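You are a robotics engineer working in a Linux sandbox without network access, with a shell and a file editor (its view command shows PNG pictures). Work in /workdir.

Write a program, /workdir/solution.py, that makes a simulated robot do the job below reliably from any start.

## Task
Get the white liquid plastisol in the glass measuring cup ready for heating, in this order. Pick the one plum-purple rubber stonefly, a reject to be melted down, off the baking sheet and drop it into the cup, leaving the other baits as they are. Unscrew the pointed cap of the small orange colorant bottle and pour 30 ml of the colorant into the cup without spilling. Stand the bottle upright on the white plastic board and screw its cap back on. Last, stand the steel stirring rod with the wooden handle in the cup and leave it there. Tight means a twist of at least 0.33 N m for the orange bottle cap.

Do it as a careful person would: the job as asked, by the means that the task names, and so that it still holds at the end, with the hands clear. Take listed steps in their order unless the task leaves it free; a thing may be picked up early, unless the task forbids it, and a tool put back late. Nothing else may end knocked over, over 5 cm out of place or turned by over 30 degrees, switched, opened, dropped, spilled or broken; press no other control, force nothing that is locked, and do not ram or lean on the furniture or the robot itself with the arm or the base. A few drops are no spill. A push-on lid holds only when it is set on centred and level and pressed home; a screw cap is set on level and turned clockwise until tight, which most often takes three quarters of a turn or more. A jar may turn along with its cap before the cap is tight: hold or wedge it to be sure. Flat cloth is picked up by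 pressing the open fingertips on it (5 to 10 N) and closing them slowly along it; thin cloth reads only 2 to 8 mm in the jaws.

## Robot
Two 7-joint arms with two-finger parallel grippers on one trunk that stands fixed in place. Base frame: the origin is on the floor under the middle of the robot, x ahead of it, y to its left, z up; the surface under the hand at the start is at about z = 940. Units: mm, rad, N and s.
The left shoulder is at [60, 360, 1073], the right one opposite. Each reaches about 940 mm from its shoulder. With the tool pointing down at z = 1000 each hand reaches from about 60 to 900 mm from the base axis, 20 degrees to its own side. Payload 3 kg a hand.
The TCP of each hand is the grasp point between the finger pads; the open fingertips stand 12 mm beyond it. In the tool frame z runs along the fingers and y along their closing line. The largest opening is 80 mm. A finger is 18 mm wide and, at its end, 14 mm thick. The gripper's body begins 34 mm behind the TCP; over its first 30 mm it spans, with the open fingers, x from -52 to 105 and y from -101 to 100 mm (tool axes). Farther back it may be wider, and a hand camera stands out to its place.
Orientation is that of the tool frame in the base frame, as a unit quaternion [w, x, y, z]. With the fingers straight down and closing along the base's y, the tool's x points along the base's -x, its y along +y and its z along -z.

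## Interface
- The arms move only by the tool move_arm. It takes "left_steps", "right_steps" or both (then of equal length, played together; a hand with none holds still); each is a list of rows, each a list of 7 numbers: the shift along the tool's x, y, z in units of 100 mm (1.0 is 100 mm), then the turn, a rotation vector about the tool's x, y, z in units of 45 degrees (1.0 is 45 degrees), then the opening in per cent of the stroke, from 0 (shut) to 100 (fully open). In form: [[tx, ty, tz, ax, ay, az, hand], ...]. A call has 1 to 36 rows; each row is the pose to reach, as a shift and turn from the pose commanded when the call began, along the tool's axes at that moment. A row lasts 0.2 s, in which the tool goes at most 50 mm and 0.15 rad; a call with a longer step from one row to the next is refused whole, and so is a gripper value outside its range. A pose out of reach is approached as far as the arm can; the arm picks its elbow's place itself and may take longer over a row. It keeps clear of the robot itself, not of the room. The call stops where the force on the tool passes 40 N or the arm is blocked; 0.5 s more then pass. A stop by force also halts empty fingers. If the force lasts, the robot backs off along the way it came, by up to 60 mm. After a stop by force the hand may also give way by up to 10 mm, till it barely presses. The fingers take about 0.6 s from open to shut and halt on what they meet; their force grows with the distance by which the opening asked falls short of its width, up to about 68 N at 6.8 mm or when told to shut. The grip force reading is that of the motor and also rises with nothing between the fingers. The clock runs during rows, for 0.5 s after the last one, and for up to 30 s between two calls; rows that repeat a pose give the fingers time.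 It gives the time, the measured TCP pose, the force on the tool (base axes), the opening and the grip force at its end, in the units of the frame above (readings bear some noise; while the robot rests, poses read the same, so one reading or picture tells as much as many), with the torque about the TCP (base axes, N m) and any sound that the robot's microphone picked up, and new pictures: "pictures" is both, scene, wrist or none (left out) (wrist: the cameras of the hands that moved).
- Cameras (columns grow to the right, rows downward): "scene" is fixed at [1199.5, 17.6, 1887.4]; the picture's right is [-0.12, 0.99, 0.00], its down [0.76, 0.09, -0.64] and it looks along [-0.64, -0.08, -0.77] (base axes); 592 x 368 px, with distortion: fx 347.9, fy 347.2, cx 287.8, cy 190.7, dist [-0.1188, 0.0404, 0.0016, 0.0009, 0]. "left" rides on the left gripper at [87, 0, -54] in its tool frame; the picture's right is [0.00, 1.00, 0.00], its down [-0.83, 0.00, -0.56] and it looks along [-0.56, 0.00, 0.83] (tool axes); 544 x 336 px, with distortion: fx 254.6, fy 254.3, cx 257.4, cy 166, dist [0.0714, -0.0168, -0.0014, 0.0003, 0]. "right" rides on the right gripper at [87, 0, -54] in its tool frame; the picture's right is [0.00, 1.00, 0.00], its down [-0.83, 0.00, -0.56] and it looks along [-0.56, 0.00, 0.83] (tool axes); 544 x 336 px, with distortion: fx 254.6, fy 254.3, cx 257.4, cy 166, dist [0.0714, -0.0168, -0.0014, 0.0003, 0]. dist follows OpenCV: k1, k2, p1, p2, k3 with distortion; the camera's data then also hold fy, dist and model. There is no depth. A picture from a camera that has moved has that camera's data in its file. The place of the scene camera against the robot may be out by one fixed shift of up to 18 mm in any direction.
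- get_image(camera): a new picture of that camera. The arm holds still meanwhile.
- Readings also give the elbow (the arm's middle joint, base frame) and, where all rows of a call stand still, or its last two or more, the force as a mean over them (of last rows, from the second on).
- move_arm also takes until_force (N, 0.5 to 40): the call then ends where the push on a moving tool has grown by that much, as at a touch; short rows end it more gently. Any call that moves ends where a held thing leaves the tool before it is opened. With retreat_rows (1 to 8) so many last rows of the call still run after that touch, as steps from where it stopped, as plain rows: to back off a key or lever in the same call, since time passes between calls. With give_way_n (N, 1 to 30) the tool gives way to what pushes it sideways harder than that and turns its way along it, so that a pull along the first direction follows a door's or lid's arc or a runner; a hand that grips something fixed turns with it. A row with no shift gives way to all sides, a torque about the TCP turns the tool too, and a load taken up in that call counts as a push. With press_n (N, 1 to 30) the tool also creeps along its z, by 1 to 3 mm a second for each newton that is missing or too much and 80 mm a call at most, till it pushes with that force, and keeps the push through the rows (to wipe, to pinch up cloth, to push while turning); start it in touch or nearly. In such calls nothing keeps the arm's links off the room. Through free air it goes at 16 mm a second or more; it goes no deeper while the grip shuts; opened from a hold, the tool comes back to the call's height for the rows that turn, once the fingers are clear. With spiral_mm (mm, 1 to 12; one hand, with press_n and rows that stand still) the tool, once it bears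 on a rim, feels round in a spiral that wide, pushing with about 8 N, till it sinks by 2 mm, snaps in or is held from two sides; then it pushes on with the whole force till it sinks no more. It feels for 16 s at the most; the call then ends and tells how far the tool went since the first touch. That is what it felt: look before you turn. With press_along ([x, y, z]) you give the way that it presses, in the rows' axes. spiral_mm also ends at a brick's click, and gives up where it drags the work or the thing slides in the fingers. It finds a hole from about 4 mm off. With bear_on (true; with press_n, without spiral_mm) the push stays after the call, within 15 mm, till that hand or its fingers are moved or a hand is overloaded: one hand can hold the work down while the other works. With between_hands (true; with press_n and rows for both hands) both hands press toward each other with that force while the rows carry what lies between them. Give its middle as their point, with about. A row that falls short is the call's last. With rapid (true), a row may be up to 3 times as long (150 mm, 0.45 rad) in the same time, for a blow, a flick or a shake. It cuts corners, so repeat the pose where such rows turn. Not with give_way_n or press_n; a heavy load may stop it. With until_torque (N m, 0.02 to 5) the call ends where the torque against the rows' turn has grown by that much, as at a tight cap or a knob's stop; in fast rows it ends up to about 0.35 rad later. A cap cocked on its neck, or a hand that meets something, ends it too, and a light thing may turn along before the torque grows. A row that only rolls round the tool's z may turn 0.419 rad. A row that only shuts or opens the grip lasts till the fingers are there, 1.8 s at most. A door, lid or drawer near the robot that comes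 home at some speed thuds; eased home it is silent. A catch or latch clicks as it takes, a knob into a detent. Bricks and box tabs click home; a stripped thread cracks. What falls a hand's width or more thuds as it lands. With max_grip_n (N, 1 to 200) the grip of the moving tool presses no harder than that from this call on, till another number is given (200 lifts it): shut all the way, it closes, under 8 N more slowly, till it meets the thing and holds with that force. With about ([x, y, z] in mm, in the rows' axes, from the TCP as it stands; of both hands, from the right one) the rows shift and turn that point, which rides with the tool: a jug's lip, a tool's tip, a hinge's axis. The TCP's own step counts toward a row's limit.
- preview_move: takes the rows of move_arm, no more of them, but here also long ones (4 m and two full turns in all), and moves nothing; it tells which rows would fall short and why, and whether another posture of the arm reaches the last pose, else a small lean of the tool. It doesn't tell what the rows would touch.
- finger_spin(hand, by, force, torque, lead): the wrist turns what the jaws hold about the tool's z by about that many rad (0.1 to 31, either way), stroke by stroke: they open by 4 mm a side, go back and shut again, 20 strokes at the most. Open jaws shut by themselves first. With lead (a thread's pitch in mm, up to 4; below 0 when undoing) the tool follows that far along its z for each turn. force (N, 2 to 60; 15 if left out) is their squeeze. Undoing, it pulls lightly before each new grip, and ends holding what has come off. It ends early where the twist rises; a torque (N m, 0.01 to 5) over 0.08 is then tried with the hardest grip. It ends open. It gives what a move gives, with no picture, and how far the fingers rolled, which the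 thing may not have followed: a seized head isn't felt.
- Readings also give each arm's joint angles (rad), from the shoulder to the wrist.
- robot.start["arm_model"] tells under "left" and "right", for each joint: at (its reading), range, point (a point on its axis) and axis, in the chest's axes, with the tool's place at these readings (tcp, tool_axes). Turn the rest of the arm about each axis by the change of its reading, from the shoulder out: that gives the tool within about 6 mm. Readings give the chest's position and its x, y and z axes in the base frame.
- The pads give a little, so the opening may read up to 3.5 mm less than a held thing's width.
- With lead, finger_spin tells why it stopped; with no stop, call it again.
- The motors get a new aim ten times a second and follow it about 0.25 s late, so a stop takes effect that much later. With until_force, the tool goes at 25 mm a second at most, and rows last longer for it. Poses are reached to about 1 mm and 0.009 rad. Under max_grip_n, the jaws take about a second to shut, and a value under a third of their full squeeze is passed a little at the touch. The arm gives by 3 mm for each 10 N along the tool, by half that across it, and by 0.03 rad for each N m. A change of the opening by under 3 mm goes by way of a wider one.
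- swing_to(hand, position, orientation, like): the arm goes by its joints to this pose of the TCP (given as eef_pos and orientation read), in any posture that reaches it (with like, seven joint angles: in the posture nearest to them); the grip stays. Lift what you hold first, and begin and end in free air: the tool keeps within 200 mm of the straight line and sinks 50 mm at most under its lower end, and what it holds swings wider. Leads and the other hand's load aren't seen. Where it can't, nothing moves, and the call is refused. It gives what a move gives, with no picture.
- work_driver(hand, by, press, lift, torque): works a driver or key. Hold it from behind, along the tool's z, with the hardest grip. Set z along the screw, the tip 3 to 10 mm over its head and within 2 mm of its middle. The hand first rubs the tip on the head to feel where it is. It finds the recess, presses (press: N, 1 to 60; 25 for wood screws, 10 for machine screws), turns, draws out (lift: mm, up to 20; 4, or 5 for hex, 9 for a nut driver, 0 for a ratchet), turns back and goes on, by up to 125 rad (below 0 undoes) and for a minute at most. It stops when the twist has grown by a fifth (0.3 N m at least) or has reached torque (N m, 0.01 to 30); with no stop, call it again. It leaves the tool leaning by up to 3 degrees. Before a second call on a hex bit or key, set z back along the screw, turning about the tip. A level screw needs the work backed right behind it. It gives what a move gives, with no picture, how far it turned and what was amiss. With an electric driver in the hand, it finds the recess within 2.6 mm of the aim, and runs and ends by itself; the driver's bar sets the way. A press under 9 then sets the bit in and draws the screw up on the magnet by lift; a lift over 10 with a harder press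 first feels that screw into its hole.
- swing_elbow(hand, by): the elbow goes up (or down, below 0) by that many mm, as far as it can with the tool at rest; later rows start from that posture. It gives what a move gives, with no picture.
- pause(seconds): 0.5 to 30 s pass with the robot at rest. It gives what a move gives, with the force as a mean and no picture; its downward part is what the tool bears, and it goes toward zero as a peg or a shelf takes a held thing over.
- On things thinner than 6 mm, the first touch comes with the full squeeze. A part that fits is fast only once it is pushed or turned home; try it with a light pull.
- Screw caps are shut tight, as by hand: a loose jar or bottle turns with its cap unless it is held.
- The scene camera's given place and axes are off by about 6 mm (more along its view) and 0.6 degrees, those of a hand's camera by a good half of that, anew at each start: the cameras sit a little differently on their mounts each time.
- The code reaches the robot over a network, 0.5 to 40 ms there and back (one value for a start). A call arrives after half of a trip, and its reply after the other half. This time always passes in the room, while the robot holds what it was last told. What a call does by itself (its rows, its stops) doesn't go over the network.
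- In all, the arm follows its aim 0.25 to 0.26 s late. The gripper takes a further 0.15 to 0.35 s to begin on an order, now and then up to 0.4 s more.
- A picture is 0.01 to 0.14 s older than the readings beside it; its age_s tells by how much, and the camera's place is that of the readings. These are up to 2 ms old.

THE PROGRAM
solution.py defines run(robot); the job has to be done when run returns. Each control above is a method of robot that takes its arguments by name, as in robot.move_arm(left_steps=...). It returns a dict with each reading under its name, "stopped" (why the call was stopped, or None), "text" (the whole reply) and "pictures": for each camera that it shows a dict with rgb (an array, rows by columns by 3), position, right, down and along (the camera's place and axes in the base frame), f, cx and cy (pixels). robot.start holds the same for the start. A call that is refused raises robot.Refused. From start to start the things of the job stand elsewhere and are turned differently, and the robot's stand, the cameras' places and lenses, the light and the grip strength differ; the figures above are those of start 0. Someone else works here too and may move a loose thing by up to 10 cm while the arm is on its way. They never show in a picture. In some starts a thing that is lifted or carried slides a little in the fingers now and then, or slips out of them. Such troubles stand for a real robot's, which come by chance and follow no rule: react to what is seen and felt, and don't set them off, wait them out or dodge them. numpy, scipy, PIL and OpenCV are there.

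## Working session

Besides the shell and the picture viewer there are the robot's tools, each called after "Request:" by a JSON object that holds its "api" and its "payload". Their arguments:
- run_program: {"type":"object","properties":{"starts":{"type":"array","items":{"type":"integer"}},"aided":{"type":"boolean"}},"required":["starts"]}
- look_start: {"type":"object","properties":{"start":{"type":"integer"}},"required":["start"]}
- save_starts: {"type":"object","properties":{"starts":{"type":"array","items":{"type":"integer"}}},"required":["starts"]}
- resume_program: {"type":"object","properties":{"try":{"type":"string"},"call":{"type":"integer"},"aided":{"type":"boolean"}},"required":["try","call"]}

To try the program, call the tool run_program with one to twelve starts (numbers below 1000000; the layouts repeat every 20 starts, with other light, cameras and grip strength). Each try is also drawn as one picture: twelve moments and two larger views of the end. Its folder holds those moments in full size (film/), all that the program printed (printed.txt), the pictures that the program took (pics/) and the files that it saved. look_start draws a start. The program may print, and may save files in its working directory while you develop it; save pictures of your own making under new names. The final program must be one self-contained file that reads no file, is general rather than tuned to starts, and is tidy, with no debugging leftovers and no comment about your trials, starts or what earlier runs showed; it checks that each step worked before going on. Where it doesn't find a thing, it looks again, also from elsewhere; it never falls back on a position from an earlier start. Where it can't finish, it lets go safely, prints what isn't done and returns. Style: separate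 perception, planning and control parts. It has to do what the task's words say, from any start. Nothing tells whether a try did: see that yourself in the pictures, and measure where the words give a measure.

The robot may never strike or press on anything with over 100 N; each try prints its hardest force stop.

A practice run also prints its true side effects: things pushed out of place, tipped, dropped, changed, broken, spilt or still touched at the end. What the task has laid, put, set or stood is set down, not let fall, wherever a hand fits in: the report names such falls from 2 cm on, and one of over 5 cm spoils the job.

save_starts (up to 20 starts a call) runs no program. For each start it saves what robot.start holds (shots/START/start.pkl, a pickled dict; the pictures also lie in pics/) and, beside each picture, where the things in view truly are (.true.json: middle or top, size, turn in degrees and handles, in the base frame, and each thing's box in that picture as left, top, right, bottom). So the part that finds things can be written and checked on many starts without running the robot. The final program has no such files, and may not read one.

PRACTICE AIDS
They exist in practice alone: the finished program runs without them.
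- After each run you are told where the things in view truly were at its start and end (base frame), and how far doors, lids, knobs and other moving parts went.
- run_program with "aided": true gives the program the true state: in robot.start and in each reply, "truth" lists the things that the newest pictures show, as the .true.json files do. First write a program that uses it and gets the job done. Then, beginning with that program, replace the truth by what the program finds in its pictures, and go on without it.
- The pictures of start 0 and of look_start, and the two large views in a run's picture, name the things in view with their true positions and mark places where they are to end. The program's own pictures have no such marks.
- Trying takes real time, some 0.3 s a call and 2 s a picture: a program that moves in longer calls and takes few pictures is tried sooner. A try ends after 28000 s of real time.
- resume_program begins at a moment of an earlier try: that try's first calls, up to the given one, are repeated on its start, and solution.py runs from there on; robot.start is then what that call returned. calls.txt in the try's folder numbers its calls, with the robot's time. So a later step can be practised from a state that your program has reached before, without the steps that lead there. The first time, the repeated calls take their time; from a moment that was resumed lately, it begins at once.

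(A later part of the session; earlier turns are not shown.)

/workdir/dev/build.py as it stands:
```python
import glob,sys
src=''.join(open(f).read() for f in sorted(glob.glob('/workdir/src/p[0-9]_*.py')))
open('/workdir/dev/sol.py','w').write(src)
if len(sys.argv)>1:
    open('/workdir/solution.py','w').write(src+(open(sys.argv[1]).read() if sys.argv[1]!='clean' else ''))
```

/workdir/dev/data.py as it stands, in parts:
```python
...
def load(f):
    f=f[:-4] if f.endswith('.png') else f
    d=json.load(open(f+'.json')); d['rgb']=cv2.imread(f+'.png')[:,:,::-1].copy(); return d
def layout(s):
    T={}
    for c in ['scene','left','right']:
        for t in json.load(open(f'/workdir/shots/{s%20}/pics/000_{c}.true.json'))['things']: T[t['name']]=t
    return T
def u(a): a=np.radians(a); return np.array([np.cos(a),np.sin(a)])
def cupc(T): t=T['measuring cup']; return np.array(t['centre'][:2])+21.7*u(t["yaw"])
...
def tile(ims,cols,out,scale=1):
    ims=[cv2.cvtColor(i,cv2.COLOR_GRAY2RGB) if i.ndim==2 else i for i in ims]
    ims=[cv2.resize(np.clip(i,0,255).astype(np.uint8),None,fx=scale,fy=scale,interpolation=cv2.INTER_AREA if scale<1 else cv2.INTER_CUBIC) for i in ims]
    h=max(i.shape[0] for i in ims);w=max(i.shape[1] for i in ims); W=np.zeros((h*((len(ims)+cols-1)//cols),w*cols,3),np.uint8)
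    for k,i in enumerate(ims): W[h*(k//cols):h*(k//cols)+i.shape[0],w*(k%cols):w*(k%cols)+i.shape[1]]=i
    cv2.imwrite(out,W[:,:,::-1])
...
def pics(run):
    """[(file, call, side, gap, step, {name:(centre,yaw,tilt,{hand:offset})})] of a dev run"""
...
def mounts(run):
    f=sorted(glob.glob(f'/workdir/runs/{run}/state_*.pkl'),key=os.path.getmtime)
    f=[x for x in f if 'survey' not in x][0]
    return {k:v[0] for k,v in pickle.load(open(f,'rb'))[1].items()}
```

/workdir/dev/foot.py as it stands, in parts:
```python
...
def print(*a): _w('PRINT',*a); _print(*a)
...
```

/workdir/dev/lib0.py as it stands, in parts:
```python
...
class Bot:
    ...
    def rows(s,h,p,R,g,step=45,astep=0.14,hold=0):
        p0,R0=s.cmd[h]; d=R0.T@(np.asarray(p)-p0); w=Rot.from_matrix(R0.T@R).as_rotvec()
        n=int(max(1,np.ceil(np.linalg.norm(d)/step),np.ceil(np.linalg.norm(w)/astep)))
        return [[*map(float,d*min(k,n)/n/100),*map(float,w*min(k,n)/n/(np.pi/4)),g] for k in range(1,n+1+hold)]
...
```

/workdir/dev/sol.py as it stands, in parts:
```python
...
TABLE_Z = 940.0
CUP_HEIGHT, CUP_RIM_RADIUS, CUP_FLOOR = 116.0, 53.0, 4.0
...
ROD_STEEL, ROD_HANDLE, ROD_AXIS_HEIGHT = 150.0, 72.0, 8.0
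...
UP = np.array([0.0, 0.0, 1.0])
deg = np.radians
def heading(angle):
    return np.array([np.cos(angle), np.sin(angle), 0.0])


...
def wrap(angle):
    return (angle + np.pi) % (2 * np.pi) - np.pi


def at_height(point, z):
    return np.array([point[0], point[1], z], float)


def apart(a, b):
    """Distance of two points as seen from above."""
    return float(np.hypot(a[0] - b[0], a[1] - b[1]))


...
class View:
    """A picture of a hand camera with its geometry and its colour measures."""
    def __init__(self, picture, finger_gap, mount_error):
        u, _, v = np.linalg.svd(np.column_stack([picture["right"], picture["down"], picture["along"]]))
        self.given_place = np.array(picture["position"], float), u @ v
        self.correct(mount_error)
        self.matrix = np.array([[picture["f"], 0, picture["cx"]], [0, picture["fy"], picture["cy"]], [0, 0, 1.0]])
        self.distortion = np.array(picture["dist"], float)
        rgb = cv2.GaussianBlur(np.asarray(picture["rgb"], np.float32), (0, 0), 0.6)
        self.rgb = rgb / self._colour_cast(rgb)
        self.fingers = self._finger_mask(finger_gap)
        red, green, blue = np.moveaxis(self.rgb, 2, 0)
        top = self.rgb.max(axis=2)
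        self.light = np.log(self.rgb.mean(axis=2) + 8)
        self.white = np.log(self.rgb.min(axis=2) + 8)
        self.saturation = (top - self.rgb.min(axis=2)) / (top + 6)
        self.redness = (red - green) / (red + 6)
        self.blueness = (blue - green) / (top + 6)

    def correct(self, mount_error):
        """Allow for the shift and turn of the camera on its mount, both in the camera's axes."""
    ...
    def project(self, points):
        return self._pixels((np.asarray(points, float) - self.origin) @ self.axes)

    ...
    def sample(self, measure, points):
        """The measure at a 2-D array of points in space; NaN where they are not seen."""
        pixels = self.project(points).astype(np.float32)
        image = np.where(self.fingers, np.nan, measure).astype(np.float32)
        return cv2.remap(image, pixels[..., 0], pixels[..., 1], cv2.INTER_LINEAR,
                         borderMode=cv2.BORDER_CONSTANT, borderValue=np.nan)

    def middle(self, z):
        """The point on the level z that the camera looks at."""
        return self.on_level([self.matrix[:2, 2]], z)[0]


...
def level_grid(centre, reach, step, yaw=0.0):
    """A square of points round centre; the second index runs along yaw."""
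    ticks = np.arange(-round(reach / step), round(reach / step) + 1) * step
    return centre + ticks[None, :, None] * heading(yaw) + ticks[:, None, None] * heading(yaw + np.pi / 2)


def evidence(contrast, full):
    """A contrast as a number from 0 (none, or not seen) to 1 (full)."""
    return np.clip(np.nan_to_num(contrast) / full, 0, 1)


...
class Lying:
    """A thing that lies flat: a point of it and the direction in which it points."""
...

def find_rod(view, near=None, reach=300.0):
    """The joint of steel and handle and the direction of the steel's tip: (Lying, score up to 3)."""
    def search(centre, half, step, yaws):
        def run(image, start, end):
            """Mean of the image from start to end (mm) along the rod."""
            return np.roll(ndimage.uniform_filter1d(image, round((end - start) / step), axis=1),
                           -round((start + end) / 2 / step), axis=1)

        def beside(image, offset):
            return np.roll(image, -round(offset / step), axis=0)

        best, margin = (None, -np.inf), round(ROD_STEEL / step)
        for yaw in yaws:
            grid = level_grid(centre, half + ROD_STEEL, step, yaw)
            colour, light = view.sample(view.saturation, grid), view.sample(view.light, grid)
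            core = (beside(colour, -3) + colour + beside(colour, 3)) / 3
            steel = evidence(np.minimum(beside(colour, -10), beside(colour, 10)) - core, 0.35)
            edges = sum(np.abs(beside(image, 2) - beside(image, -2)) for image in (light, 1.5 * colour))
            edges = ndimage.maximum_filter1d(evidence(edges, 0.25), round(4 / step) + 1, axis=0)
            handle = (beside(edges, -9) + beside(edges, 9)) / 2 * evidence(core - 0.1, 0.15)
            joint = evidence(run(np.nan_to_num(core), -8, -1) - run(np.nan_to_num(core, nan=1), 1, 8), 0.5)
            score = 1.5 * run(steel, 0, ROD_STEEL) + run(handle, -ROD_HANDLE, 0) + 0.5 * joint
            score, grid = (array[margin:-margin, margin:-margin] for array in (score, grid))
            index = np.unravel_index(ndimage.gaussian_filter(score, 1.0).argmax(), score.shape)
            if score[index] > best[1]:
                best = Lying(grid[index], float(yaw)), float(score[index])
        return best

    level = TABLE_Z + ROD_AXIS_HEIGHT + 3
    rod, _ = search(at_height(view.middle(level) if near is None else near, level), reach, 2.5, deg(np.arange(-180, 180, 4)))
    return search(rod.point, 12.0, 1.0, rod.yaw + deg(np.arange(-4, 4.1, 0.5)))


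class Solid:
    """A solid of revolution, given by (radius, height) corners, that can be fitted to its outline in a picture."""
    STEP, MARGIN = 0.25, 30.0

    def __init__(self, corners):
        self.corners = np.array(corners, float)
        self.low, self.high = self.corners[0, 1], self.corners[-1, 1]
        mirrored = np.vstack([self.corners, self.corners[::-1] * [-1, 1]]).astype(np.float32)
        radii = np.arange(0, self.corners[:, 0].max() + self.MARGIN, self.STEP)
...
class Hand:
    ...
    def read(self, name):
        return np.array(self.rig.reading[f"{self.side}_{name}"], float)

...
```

```bash
cd /workdir/dev && cat > k16.py <<'E'
import sys; sys.path.insert(0,'/workdir/dev')
import sol,numpy as np,time
from sol import *
from data import *
np.set_printoptions(precision=2,suppress=True,linewidth=200)
ims=[]
for s,h0 in ((112,41),(113,41.5),(114,41)):
    run='022_start%d'%s; M=mounts(run)
    P=[p for p in pics(run) if p[4]=='pour' and p[2]=='right']
    c=np.r_[cupc(layout(s)),940]; V=[View(load(f),gap,M[side]) for f,n,side,gap,step,T in P]
    green=lambda v: np.clip((v.rgb[...,1]-v.rgb[...,0])/(v.rgb[...,1]+5)-0.03,0,1)
    h=h0; out=[]; cs=[]
    for a,b in zip(V[3:],V[4:]):
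        A=a.sample(green(a),level_grid(c+h*UP,36,0.5)); D=np.arange(-1,8,0.05)
        sc=[np.corrcoef(A.ravel(),b.sample(green(b),level_grid(c+(h+d)*UP,36,0.5)).ravel())[0,1] for d in D]
        d=D[np.argmax(sc)]; h+=d; out.append(d); cs.append(max(sc))
        ims.append(np.stack([b.sample(b.rgb[...,k],level_grid(c+h*UP,46,1.0)) for k in range(3)],-1))
    print(s,np.array(out)*5.3,h-h0); print('   ',np.array(cs))
tile(ims,16,'/tmp/a.png',1.1)
E
python3 k16.py
```

```text
112 [ 4.77  0.   -0.26  0.27  4.77  0.27  5.04  0.27  5.3   0.    6.36  0.27 -0.26 23.06  0.53  0.  ] 9.500000000000036
    [0.94 1.   1.   1.   0.99 1.   1.   1.   0.99 1.   0.99 1.   1.   0.97 1.   1.  ]
113 [-0.26  0.53 -0.26  0.    6.36  0.    4.77 -0.79  4.77 -0.26  3.71  0.8   0.   22.53 -0.79  0.  ] 7.750000000000021
    [0.89 1.   1.   1.   0.94 1.   0.99 1.   0.99 1.   0.98 1.   1.   0.97 1.   1.  ]
114 [ 5.3   0.    0.27  0.    3.98  0.    0.27  0.    9.28  0.    5.57  0.    0.   16.17  0.8   0.27] 7.90000000000002
    [0.96 1.   1.   1.   1.   1.   1.   1.   1.   1.   1.   1.   1.   0.95 0.98 1.  ]
```

View /tmp/a.png

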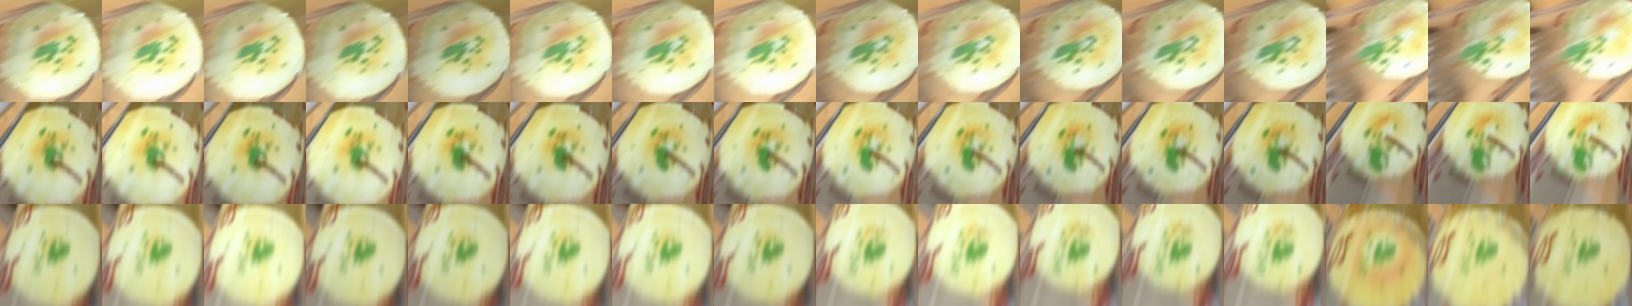

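```bash
cd /workdir/dev && cat > roddata.py <<'E'
from data import *
def rodset():
    out=[]
    for d in sorted(glob.glob('/workdir/runs/0[12]*_*')):
        run=os.path.basename(d)
        if run[:3] not in('015','019','021','022','023','024','025'): continue
        try: P=pics(run); M=mounts(run)
        except Exception: continue
        t=layout(int(run[9:])).get('stirring rod')
        pose=(np.array(t['centre']),t['yaw']) if t else None
        for k,(f,n,side,gap,step,T) in enumerate(P):
            if step=='stand_rod' and 'rod' in T:
                pose=(T['rod'][0],T['rod'][1]) if T['rod'][0][2]<951 else None
            if step=='stand_rod' and 'rod' not in T and any(8<q[3]<20 for q in P[:k] if q[4]=='stand_rod'): continue
            if pose is None: continue
            if step=='stand_rod' and gap>30 or step=='survey' and side=='left' or step=='survey' and k<2 or step=='drop_fly' and 'cup' in T and gap>20:
                out.append((run,f,n,side,gap,step,M[side],pose))
    return out
if __name__=='__main__':
    import sol; from sol import *
    S=rodset(); print(len(S)); rows=[]; ims=[]
    for run,f,n,side,gap,step,m,(c,yaw) in S:
        v=View(load(f),gap,m); h=heading(deg(yaw)); j=at_height(c-39*h,951); a=np.cross(UP,h)
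        G=j+np.arange(-90,165,1.)[None,:,None]*h+np.arange(-25,26,1.)[:,None,None]*a
        im=np.stack([v.sample(v.rgb[...,k],G) for k in range(3)],-1)
        vis=np.isfinite(im[25,18:240,0]).mean()
        if vis>0.7: ims.append(np.nan_to_num(im)); rows.append((run,n,step))
    print(len(ims)); idx=np.random.RandomState(0).permutation(len(ims))[:108]
    tile([ims[i] for i in sorted(idx)],6,'/tmp/a.png')
E
python3 roddata.py
cat > r4.py <<'E'
from data import *
for d in sorted(glob.glob('/workdir/runs/021_*')):
    run=os.path.basename(d); b=layout(int(run[9:]))['white board']; p=[q for q in pics(run) if 'bottle' in q[5]][-1][5]['bottle'][0]
    t=np.array(b.get('top',b.get('centre')))[:2]; print(run,((p[:2]-t)@u(b['yaw'])).round(),((p[:2]-t)@u(b['yaw']+90)).round(),b.get('size'))
E
python3 r4.py
```

```text
345
200
021_start104 -112.0 -45.0 [260.0, 190.0]
021_start106 -104.0 -30.0 [260.0, 190.0]
021_start107 -40.0 -29.0 [260.0, 190.0]
021_start109 -39.0 -30.0 [260.0, 190.0]
021_start110 -103.0 -30.0 [260.0, 190.0]
021_start111 -107.0 -27.0 [260.0, 190.0]
021_start112 -107.0 -58.0 [260.0, 190.0]
021_start113 -103.0 -29.0 [260.0, 190.0]
021_start114 -37.0 -28.0 [260.0, 190.0]
021_start115 -40.0 -29.0 [260.0, 190.0]
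021_start116 -66.0 -29.0 [260.0, 190.0]
021_start117 -40.0 -30.0 [260.0, 190.0]
```

View /tmp/a.png

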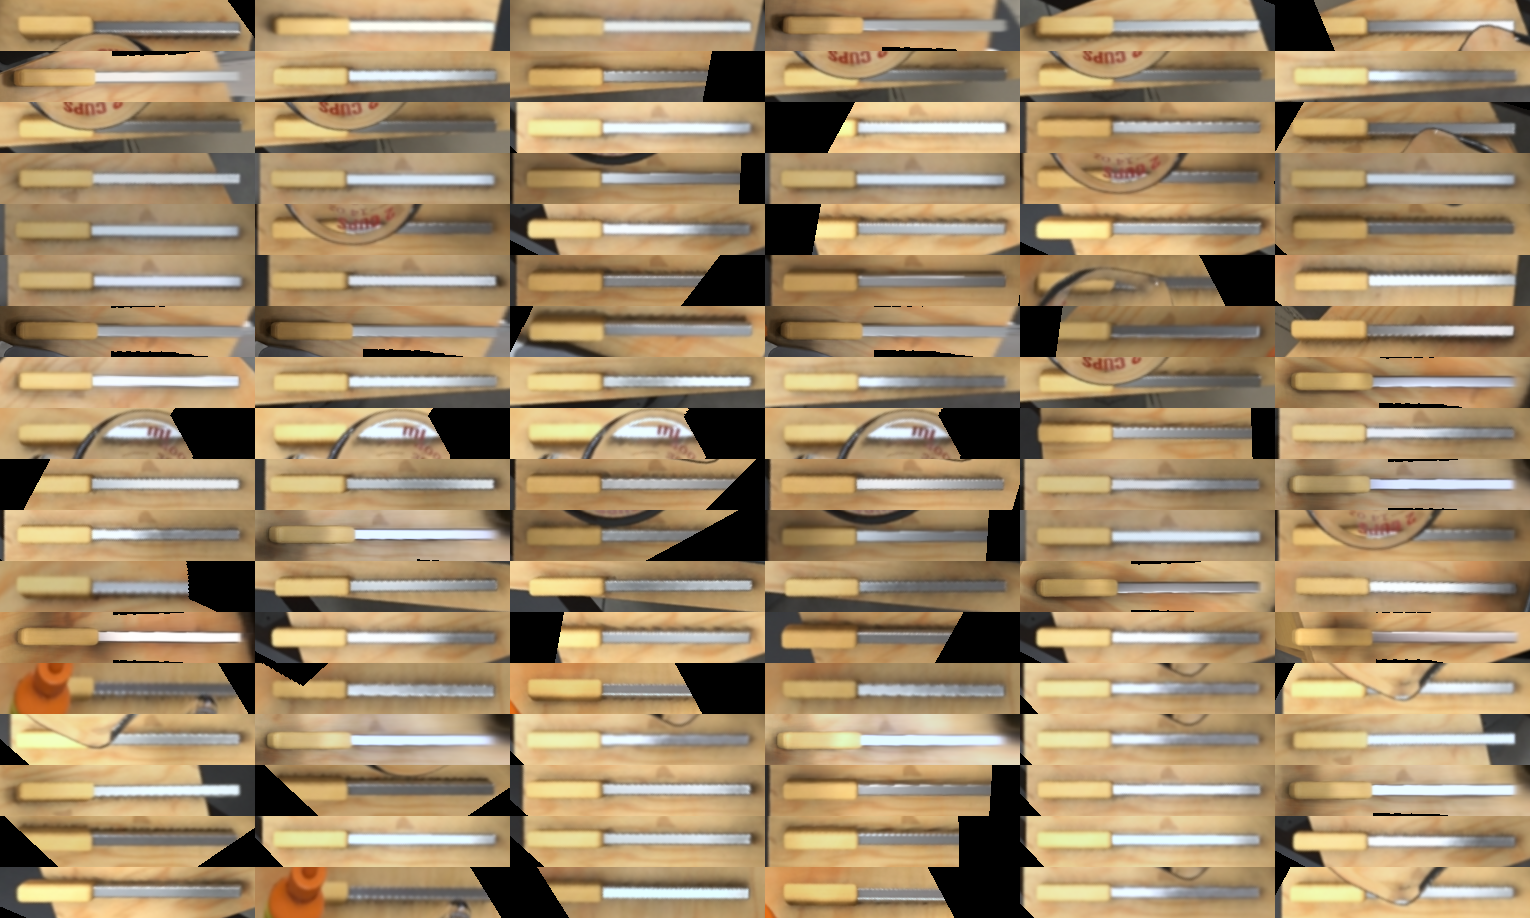

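```bash
cd /workdir/dev && cat > r5.py <<'E'
from roddata import *
import sol; from sol import *
np.set_printoptions(precision=2,suppress=True,linewidth=200)
S=rodset(); rows=[];ims=[]
for run,f,n,side,gap,step,m,(c,yaw) in S:
    v=View(load(f),gap,m); h=heading(deg(yaw)); j=at_height(c-39*h,951); a=np.cross(UP,h)
    G=j+np.arange(-90,165,1.)[None,:,None]*h+np.arange(-25,26,1.)[:,None,None]*a
    R,Gr,B=np.moveaxis(v.rgb,2,0); Y=(2*Gr-R-B)/(v.rgb.max(2)+6)
    y=v.sample(Y,G); s=v.sample(v.saturation,G)
    if np.isfinite(y[25,18:240]).mean()<0.95: continue
    ims.append(np.nan_to_num(y)*600+100)
    rows.append([np.nanmedian(y[20:31,25:85]),np.nanmedian(y[8:13,25:85]),np.nanmedian(y[38:43,25:85]),np.nanmedian(y[20:31,5:12]),np.nanmedian(s[20:31,25:85]),np.nanmedian(s[23:28,100:230]),np.nanmedian(s[12:15,100:230]),np.nanmedian(s[36:39,100:230])])
rows=np.array(rows); print(len(rows)); print(np.nanpercentile(rows,[0,5,25,50,75,95,100],axis=0)); print(np.nanpercentile(rows[:,0]-rows[:,1:3].max(1),[0,5,25,50,75,95,100]))
tile(ims[::2],6,'/tmp/a.png')
E
python3 r5.py 2>&1 | grep -v -i warn
```

```text
  rows.append([np.nanmedian(y[20:31,25:85]),np.nanmedian(y[8:13,25:85]),np.nanmedian(y[38:43,25:85]),np.nanmedian(y[20:31,5:12]),np.nanmedian(s[20:31,25:85]),np.nanmedian(s[23:28,100:230]),np.nanmedian(s[12:15,100:230]),np.nanmedian(s[36:39,100:230])])
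157
[[-0.19 -0.15 -0.14 -0.07  0.18  0.01  0.2   0.18]
 [ 0.1   0.    0.   -0.03  0.28  0.02  0.3   0.21]
 [ 0.13  0.04  0.04  0.02  0.36  0.04  0.35  0.35]
 [ 0.16  0.04  0.05  0.05  0.39  0.06  0.39  0.39]
 [ 0.19  0.06  0.06  0.07  0.45  0.08  0.43  0.42]
 [ 0.28  0.08  0.07  0.1   0.5   0.16  0.46  0.46]
 [ 0.31  0.14  0.14  0.23  0.79  0.24  0.5   0.49]]
[-0.05  0.06  0.08  0.1   0.13  0.23  0.25]
```

View /tmp/a.png

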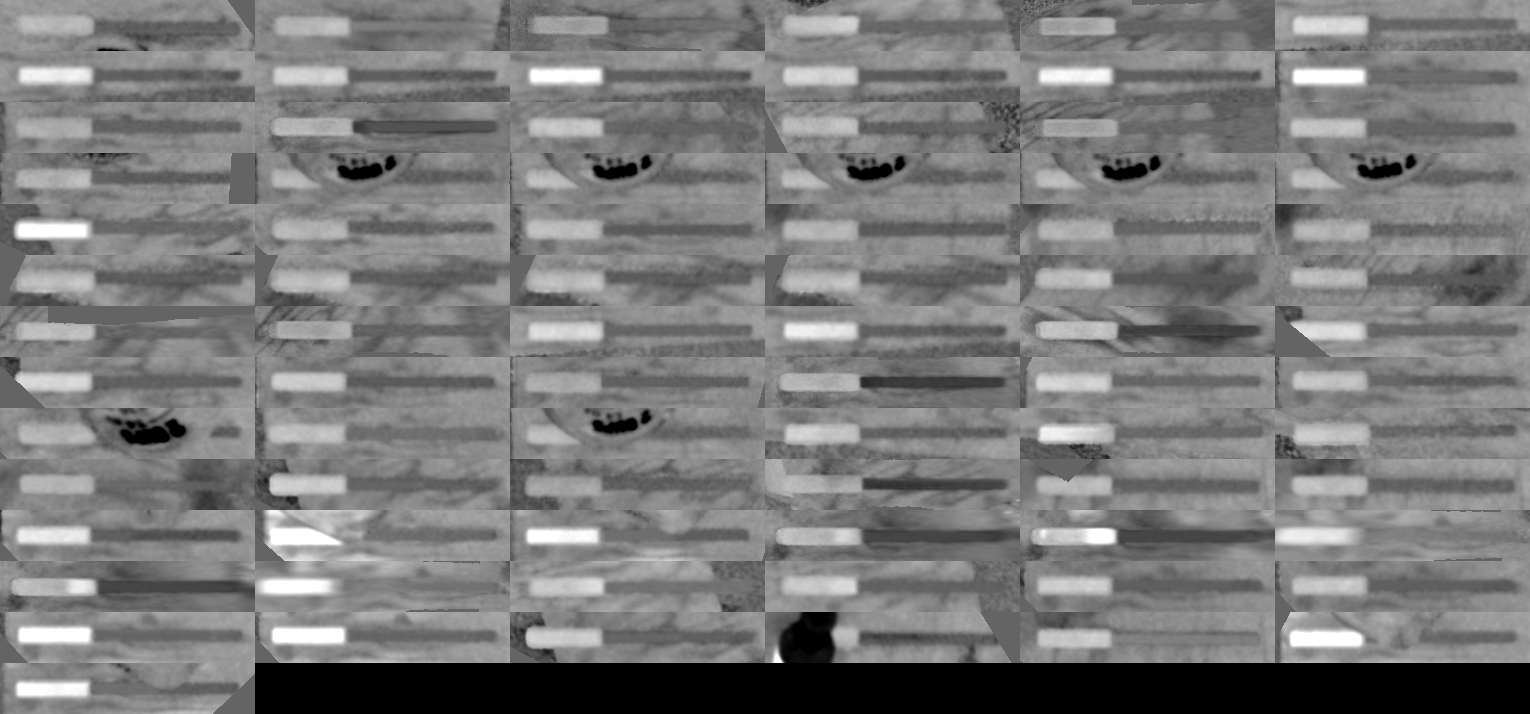

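```bash
cd /workdir && python3 - <<'E'
s=open('src/p1_see.py').read()
a=s.index('def find_rod('); b=s.index('class Solid:')
s=s[:a]+'''def find_rod(view, near=None, reach=300.0):
    """The rod by its yellowish handle and its grey steel: (their joint and the steel's direction, score up to 1)."""
    def search(centre, half, step, yaws):
        def bar(image, width, full, start, end):
            """How well a bright bar of that width runs from start to end (mm ahead of each point)."""
            core = ndimage.uniform_filter1d(np.nan_to_num(image, nan=-1), 2 * round(width / 4 / step) + 1, axis=0)
            sides = np.fmax(*[np.roll(image, side * round((width / 2 + 5) / step), axis=0) for side in (-1, 1)])
            along = ndimage.uniform_filter1d(evidence(core - sides, full), round((end - start) / step), axis=1)
            return np.roll(along, -round((start + end) / 2 / step), axis=1)

        best, margin = (None, -np.inf), round(ROD_STEEL / step)
        for yaw in yaws:
            grid = level_grid(centre, half + ROD_STEEL, step, yaw)
            steel = bar(-view.sample(view.saturation, grid), 11, 0.25, 0, ROD_STEEL)
            handle = bar(view.sample(view.yellowness, grid + 4 * UP), 18, 0.08, -ROD_HANDLE, 0)
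            score, grid = (array[margin:-margin, margin:-margin] for array in (np.sqrt(np.abs(steel * handle)), grid))
            index = np.unravel_index(ndimage.gaussian_filter(score, 1.0).argmax(), score.shape)
            if score[index] > best[1]:
                best = Lying(grid[index], float(yaw)), float(score[index])
        return best

    level = TABLE_Z + ROD_AXIS_HEIGHT
    rod, _ = search(at_height(view.middle(level) if near is None else near, level), reach, 2.5, deg(np.arange(-180, 180, 4)))
    return search(rod.point, 12.0, 1.0, rod.yaw + deg(np.arange(-4, 4.1, 0.5)))


'''+s[b:]
s=s.replace('''        self.blueness = (blue - green) / (top + 6)
''','''        self.blueness = (blue - green) / (top + 6)
        self.yellowness = (2 * green - red - blue) / (top + 6)
''').replace("            core = ndimage.uniform_filter1d(np.nan_to_num(image, nan=-1)","            core = ndimage.uniform_filter1d(np.nan_to_num(image, nan=-1.0)")
open('src/p1_see.py','w').write(s)
E
python3 dev/build.py; cd dev; cat > r6.py <<'E'
from roddata import *
import sol,sys; from sol import *
from multiprocessing import Pool
np.set_printoptions(precision=2,suppress=True,linewidth=200)
def one(x):
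    run,f,n,side,gap,step,m,(c,yaw)=x
    v=View(load(f),gap,m); h=heading(deg(yaw)); j=at_height(c-39*h,948)
    vis=np.isfinite(v.sample(v.light,j+np.arange(-72,150,3.)[None,:,None]*h)).mean()
    r,q=find_rod(v)
    return run,n,step,round(v.origin[2]),vis,q,(r.point-j)@h,(r.point-j)@np.cross(UP,h),np.degrees(wrap(r.yaw-deg(yaw))),apart(j,v.middle(948))
if __name__=='__main__':
    S=rodset()
    with Pool(2) as p: R=p.map(one,S)
    pickle.dump(R,open('/tmp/rod.pkl','wb'))
    A=np.array([r[3:] for r in R]); good=(np.abs(A[:,3])<15)&(np.abs(A[:,4])<8)&(np.abs(A[:,5])<8)
    print('good',good.sum(),np.percentile(A[good,2],[0,5,25,50,75,100])); print('bad',np.sort(A[~good,2])[-15:])
    for nm,k in(('far',A[:,0]>1200),('near',A[:,0]<=1200)):
        g=good&k&(A[:,2]>0.55); print(nm,g.sum(),A[g,3:6].mean(0),A[g,3:6].std(0),np.abs(A[g,3:6]).max(0))
    for r,g in zip(R,good):
        if (r[4]>0.9 and r[9]<290 and (not g or r[5]<0.6)) or (not g and r[5]>0.45): print(r[:4],np.array(r[4:]))
E
time python3 r6.py
```

```text
Still running in the background as job /tmp/bash_jobs.1000/25c359b69139 (pid 6020).
```

```bash
cat /tmp/bash_jobs.1000/25c359b69139/stdout | sed 's/array//'; tail -3 /tmp/bash_jobs.1000/25c359b69139/stderr
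```

```text
good 204 [0.3  0.52 0.76 0.9  0.98 1.  ]
bad [0.68 0.69 0.69 0.7  0.7  0.71 0.71 0.72 0.72 0.72 0.73 0.73 0.73 0.73 0.74]
far 167 [ 1.04  0.48 -0.18] [1.45 1.46 1.06] [5.79 3.92 3.5 ]
near 23 [ 3.66  0.16 -0.26] [4.22 1.79 1.16] [9.16 3.88 2.  ]
('015_start101', 16, 'survey', 1275) [   0.      0.71 -408.75  166.09  102.    395.95]
('015_start101', 20, 'survey', 1259) [  0.53   0.46  66.97  -4.16 165.5  193.27]
('015_start102', 16, 'survey', 1271) [   0.      0.67 -241.64  443.37   71.    453.68]
('015_start104', 16, 'survey', 1267) [   0.      0.71  320.42 -363.34  -92.5   395.1 ]
('015_start104', 107, 'stand_rod', 1064) [ 0.59  0.68 90.33 12.06  1.5  91.83]
('015_start104', 115, 'stand_rod', 1065) [ 0.61  0.7  87.75 12.12  1.5  88.67]
('015_start104', 123, 'stand_rod', 1066) [ 0.59  0.69 90.48 12.02  1.5  92.93]
('015_start104', 131, 'stand_rod', 1066) [ 0.59  0.73 93.91 11.14  1.5  93.38]
('015_start104', 139, 'stand_rod', 1065) [ 0.59  0.64 89.94 11.62  2.   91.81]
('015_start105', 16, 'survey', 1273) [   0.      0.66  440.7  -304.68  -89.    485.6 ]
('015_start108', 16, 'survey', 1268) [   0.      0.65 -236.5   444.92   64.5   448.81]
('015_start108', 20, 'survey', 1259) [  0.49   0.47  38.04 222.65 -81.5  220.7 ]
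('015_start110', 16, 'survey', 1271) [   0.      0.72  439.66 -300.66  -89.    464.88]
('015_start110', 109, 'stand_rod', 1075) [   0.47    0.48  199.54   14.23 -174.5   124.65]
('015_start110', 117, 'stand_rod', 1070) [   0.45    0.47  202.76   14.27 -174.5   127.8 ]
('015_start110', 125, 'stand_rod', 1070) [   0.47    0.49  201.5    14.37 -174.5   121.57]
('015_start110', 141, 'stand_rod', 1070) [   0.45    0.48  209.73   14.32 -174.5   128.72]
('015_start112', 16, 'survey', 1275) [   0.      0.5   367.22 -419.99 -109.5   498.52]
('015_start118', 16, 'survey', 1269) [   0.      0.67  441.74 -302.71  -89.    460.03]
('015_start119', 16, 'survey', 1261) [   0.      0.64 -174.98 -336.49 -172.    327.14]
('015_start119', 20, 'survey', 1250) [   0.45    0.47 -143.68  128.75  -77.5   173.25]
('019_start103', 3, 'survey', 1323) [  0.92   0.72  22.68  -1.48   1.   342.71]
('019_start103', 17, 'survey', 1269) [  0.     0.63  -1.43 464.99  43.5  377.31]
('019_start103', 21, 'survey', 1259) [   0.69    0.62  204.17   13.3  -172.5   224.08]
('021_start104', 17, 'survey', 1266) [   0.      0.66  320.28 -364.04  -92.5   389.97]
('021_start104', 154, 'stand_rod', 1183) [  0.58   0.47  88.48   5.38  -9.   172.24]
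('021_start104', 183, 'stand_rod', 1264) [   0.08    0.53  349.9  -149.6   -75.    383.  ]
('021_start104', 185, 'stand_rod', 1285) [  0.34   0.73 437.3  -40.08 -74.   209.02]
('021_start104', 191, 'stand_rod', 1263) [   0.08    0.54  351.3  -151.16  -76.    382.12]
('021_start104', 193, 'stand_rod', 1286) [  0.34   0.74 436.74 -39.9  -73.5  207.64]
('021_start104', 199, 'stand_rod', 1265) [   0.08    0.54  352.   -155.26  -75.    383.13]
('021_start104', 201, 'stand_rod', 1284) [  0.35   0.73 437.89 -40.37 -74.   207.91]
('021_start104', 207, 'stand_rod', 1264) [   0.07    0.52  354.51 -164.4   -74.5   384.66]
('021_start104', 209, 'stand_rod', 1285) [  0.34   0.73 437.78 -39.93 -74.   208.29]
('021_start106', 17, 'survey', 1269) [   0.      0.66  440.56 -343.38  -92.    507.24]
('021_start106', 157, 'stand_rod', 1191) [   0.57    0.45   40.47 -117.98  -61.5   177.23]
('021_start107', 17, 'survey', 1267) [   0.      0.47  326.94 -386.52  -89.5   448.73]
('021_start107', 151, 'stand_rod', 1055) [ 1.    0.54  6.87  1.83 -1.5  30.18]
('021_start109', 17, 'survey', 1275) [   0.      0.48  326.99 -384.27  -90.5   465.12]
('021_start109', 148, 'stand_rod', 1035) [ 1.    0.5  12.15  0.59 -1.   17.8 ]
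('021_start110', 17, 'survey', 1270) [   0.      0.68  438.42 -302.92  -89.    460.49]
('021_start111', 17, 'survey', 1267) [   0.      0.69  362.65 -314.85  -83.    424.82]
('021_start111', 150, 'stand_rod', 1188) [  0.7    0.5   77.46   7.55  -8.5  147.35]
('021_start112', 17, 'survey', 1276) [   0.      0.52  364.78 -426.4  -109.5   500.61]
('021_start113', 17, 'survey', 1266) [   0.      0.45 -230.83 -231.73 -177.5   278.96]
('021_start114', 17, 'survey', 1268) [   0.      0.5   325.11 -384.57  -90.5   471.81]
('021_start114', 149, 'stand_rod', 1030) [   1.      0.57  192.14 -214.6   -33.5    20.45]
('021_start114', 155, 'stand_rod', 1029) [   1.      0.64  193.74 -218.76  -34.     19.2 ]
('021_start114', 177, 'stand_rod', 1030) [   1.      0.58  190.37 -215.17  -34.     19.  ]
('021_start116', 17, 'survey', 1270) [   0.      0.72  440.16 -304.97  -89.    490.91]
('021_start116', 21, 'survey', 1261) [   0.47    0.55   57.91 -272.55   74.    188.65]
('021_start117', 17, 'survey', 1266) [   0.      0.7   438.62 -305.87  -89.    489.04]
('022_start112', 17, 'survey', 1274) [   0.      0.52  363.81 -425.6  -109.    499.83]
('022_start114', 17, 'survey', 1268) [   0.      0.5   439.62 -293.99  -92.    472.07]
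real	12m46.615s
user	18m42.690s
sys	6m11.504s
```

```bash
cd /workdir/dev && cat > r7.py <<'E'
from roddata import *
import sol,sys; from sol import *
S=rodset(); R=pickle.load(open('/tmp/rod.pkl','rb')); ims=[]
want=[('015_start101',16),('015_start110',16),('021_start104',185),('021_start114',155),('015_start104',107),('019_start103',21),('021_start107',151),('021_start109',148),('021_start116',21)]
for x,r in zip(S,R):
    if (r[0],r[1]) not in want: continue
    run,f,n,side,gap,step,m,(c,yaw)=x; v=View(load(f),gap,m); h=heading(deg(yaw)); j=at_height(c-39*h,948)
    im=load(f)['rgb']; p=j+r[6]*h+r[7]*np.cross(UP,h); g=heading(deg(yaw+r[8]))
    for q,d,col in ((j,h,(0,255,0)),(p,g,(255,0,255))):
        a=v.project([q-72*d,q,q+150*d]).astype(int)
        for k in a: cv2.circle(im,tuple(map(int,k)),4,col,1)
    cv2.putText(im,'%s %d %.2f'%(run,n,r[5]),(5,18),0,0.6,(255,255,0),2); ims.append(im)
tile(ims,3,'/tmp/a.png')
E
python3 r7.py
```

```text
(no output)
```

View /tmp/a.png

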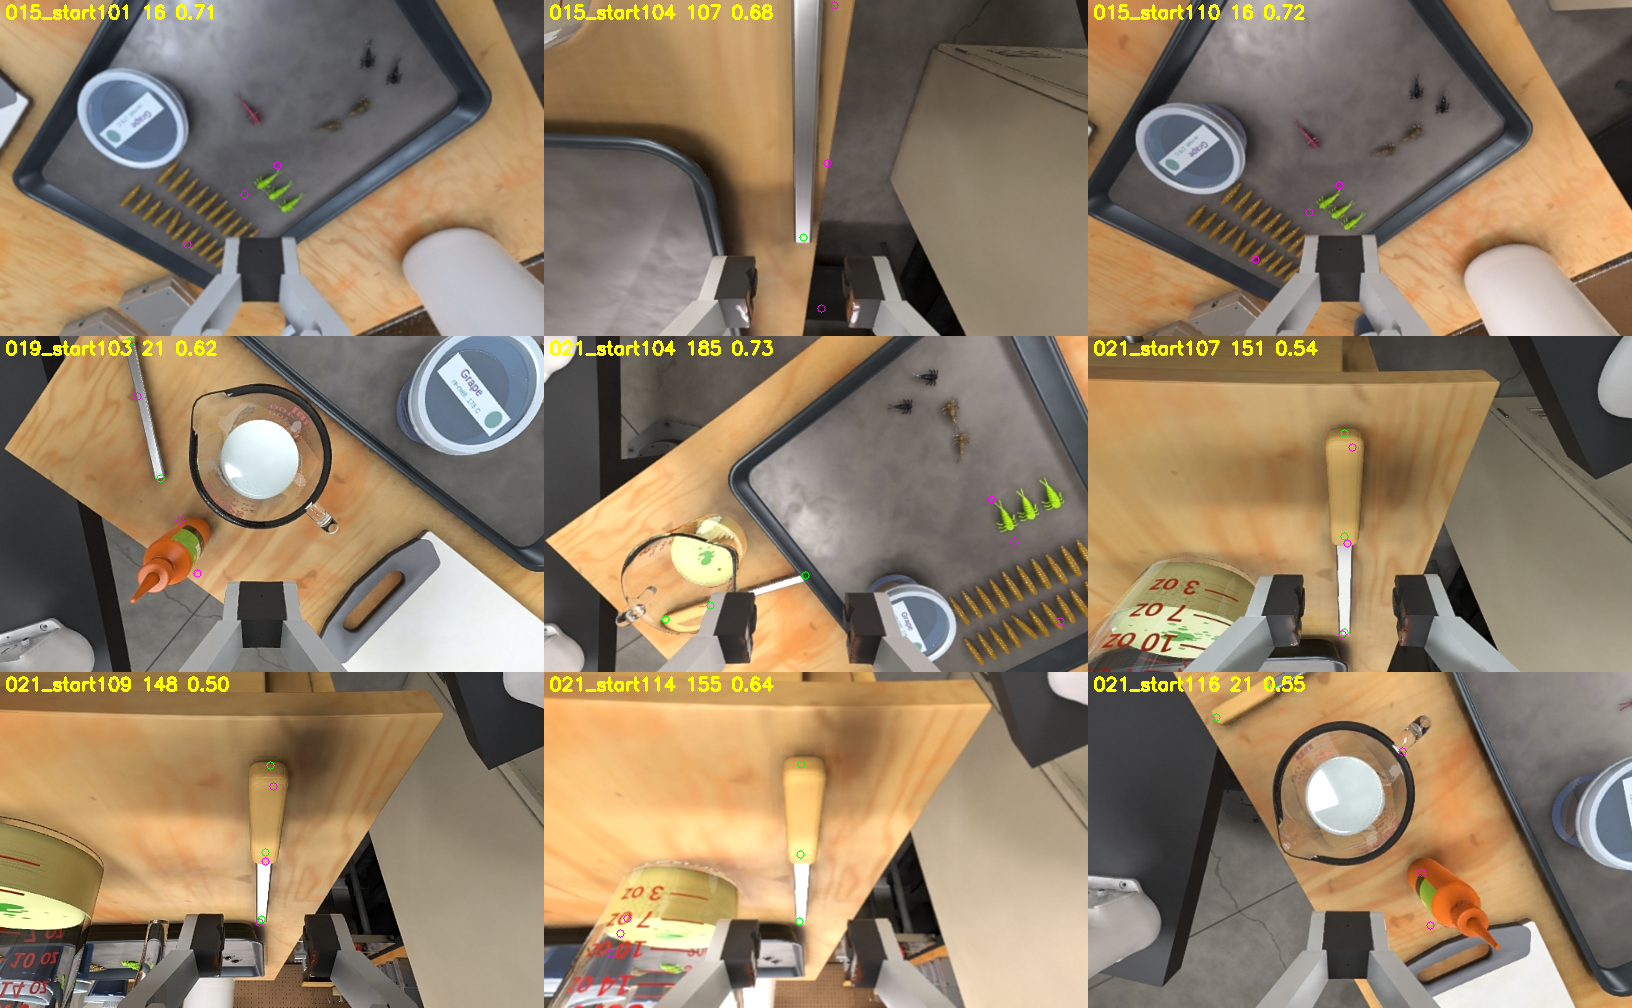

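```bash
cd /workdir && python3 - <<'E'
s=open('src/p1_see.py').read()
a=s.index('def find_rod('); b=s.index('class Solid:')
s=s[:a]+'''def find_rod(view, near=None, reach=300.0):
    """The rod by its yellowish handle and its grey steel: (their joint and the steel's direction, score up to 1)."""
    greyness, yellowness = -np.where(view.saturation < 0.62, view.saturation, 0.0), handle_colour(view)

    def search(centre, half, step, yaws):
        def bar(image, width, full, start, end):
            """How well a bright bar of that width runs from start to end (mm ahead of each point)."""
            core = ndimage.uniform_filter1d(np.nan_to_num(image, nan=-1.0), 2 * round(width / 4 / step) + 1, axis=0)
            sides = np.fmax(*[np.roll(image, side * round((width / 2 + 5) / step), axis=0) for side in (-1, 1)])
            along = ndimage.uniform_filter1d(evidence(core - sides, full), round((end - start) / step), axis=1)
            return np.roll(along, -round((start + end) / 2 / step), axis=1)

        best, margin = (None, -np.inf), round(ROD_STEEL / step)
        for yaw in yaws:
            grid = level_grid(centre, half + ROD_STEEL, step, yaw)
            steel = bar(view.sample(greyness, grid), 11, 0.25, 0, ROD_STEEL)
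            handle = bar(view.sample(yellowness, grid + 4 * UP), 18, 0.08, -ROD_HANDLE, 0)
            score, grid = (array[margin:-margin, margin:-margin] for array in (np.sqrt(np.abs(steel * handle)), grid))
            index = np.unravel_index(ndimage.gaussian_filter(score, 1.0).argmax(), score.shape)
            if score[index] > best[1]:
                best = Lying(grid[index], float(yaw)), float(score[index])
        return best

    level = TABLE_Z + ROD_AXIS_HEIGHT
    rod, _ = search(at_height(view.middle(level) if near is None else near, level), reach, 3.0, deg(np.arange(-180, 180, 5)))
    return search(rod.point, 12.0, 1.0, rod.yaw + deg(np.arange(-4, 4.1, 0.5)))


def handle_colour(view):
    """Yellowness where the colour could be that of the rod's wooden handle, else 0."""
    return np.where((view.redness > -0.01) & (view.saturation > 0.15) & (view.saturation < 0.62), view.yellowness, 0.0)


def standing_rod_score(view, cup):
    """How well a view from above shows the rod's handle leaning out over the cup's rim, up to 1."""
    yellowness, best = handle_colour(view), 0.0
    lengths = np.linspace(ROD_STEEL + 6, ROD_STEEL + ROD_HANDLE - 6, 20)
    for side, lean, shift in product(deg(np.arange(0, 360, 3)), deg([30, 35, 40]), (-16, -8, 0, 8, 16)):
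        across, axis = heading(side + np.pi / 2), np.sin(lean) * heading(side) + np.cos(lean) * UP
        rest = cup + (CUP_RIM_RADIUS - 6) * heading(side) + shift * across + CUP_HEIGHT * UP
        line = rest + (lengths - (CUP_HEIGHT - CUP_FLOOR) / np.cos(lean))[:, None] * axis
        left, core, right = view.sample(yellowness, line + np.array([-16, 0, 16])[:, None, None] * across)
        best = max(best, evidence(core - np.fmax(left, right), 0.08).mean())
    return float(best)


'''+s[b:]
open('src/p1_see.py','w').write(s)
E
python3 dev/build.py; cd dev; sed -i 's/S=rodset()$/S=rodset(); S=[x for k,x in enumerate(S) if load(x[1])["position"][2]>1150 and (k%2==0 or x[5]=="stand_rod")]; pickle.dump(S,open("\/tmp\/S.pkl","wb"))/' r6.py; export OMP_NUM_THREADS=1 OPENBLAS_NUM_THREADS=1; time python3 r6.py | sed 's/array//'
```

```text
good 119 [0.35 0.52 0.74 0.9  0.98 1.  ]
bad [0.49 0.49 0.5  0.5  0.5  0.5  0.5  0.51 0.52 0.52 0.52 0.53 0.53 0.53 0.54]
far 111 [ 1.16  0.52 -0.19] [1.35 1.37 0.9 ] [4.01 3.42 2.5 ]/workdir/dev/r6.py:18: RuntimeWarning: Mean of empty slice.
  g=good&k&(A[:,2]>0.55); print(nm,g.sum(),A[g,3:6].mean(0),A[g,3:6].std(0),np.abs(A[g,3:6]).max(0))
numpy/_core/_methods.py:136: RuntimeWarning: invalid value encountered in divide
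  ret = um.true_divide(
numpy/_core/_methods.py:222: RuntimeWarning: Degrees of freedom <= 0 for slice
  ret = _var(a, axis=axis, dtype=dtype, out=out, ddof=ddof,
numpy/_core/_methods.py:180: RuntimeWarning: invalid value encountered in divide
  arrmean = um.true_divide(arrmean, div, out=arrmean,
numpy/_core/_methods.py:211: RuntimeWarning: invalid value encountered in divide
  ret = um.true_divide(
Traceback (most recent call last):
  File "/workdir/dev/r6.py", line 18, in <module>
    g=good&k&(A[:,2]>0.55); print(nm,g.sum(),A[g,3:6].mean(0),A[g,3:6].std(0),np.abs(A[g,3:6]).max(0))
                                                                              ~~~~~~~~~~~~~~~~~~~~^^^
ValueError: zero-size array to reduction operation maximum which has no identity

real	4m21.890s
user	6m7.808s
sys	2m8.598s
```

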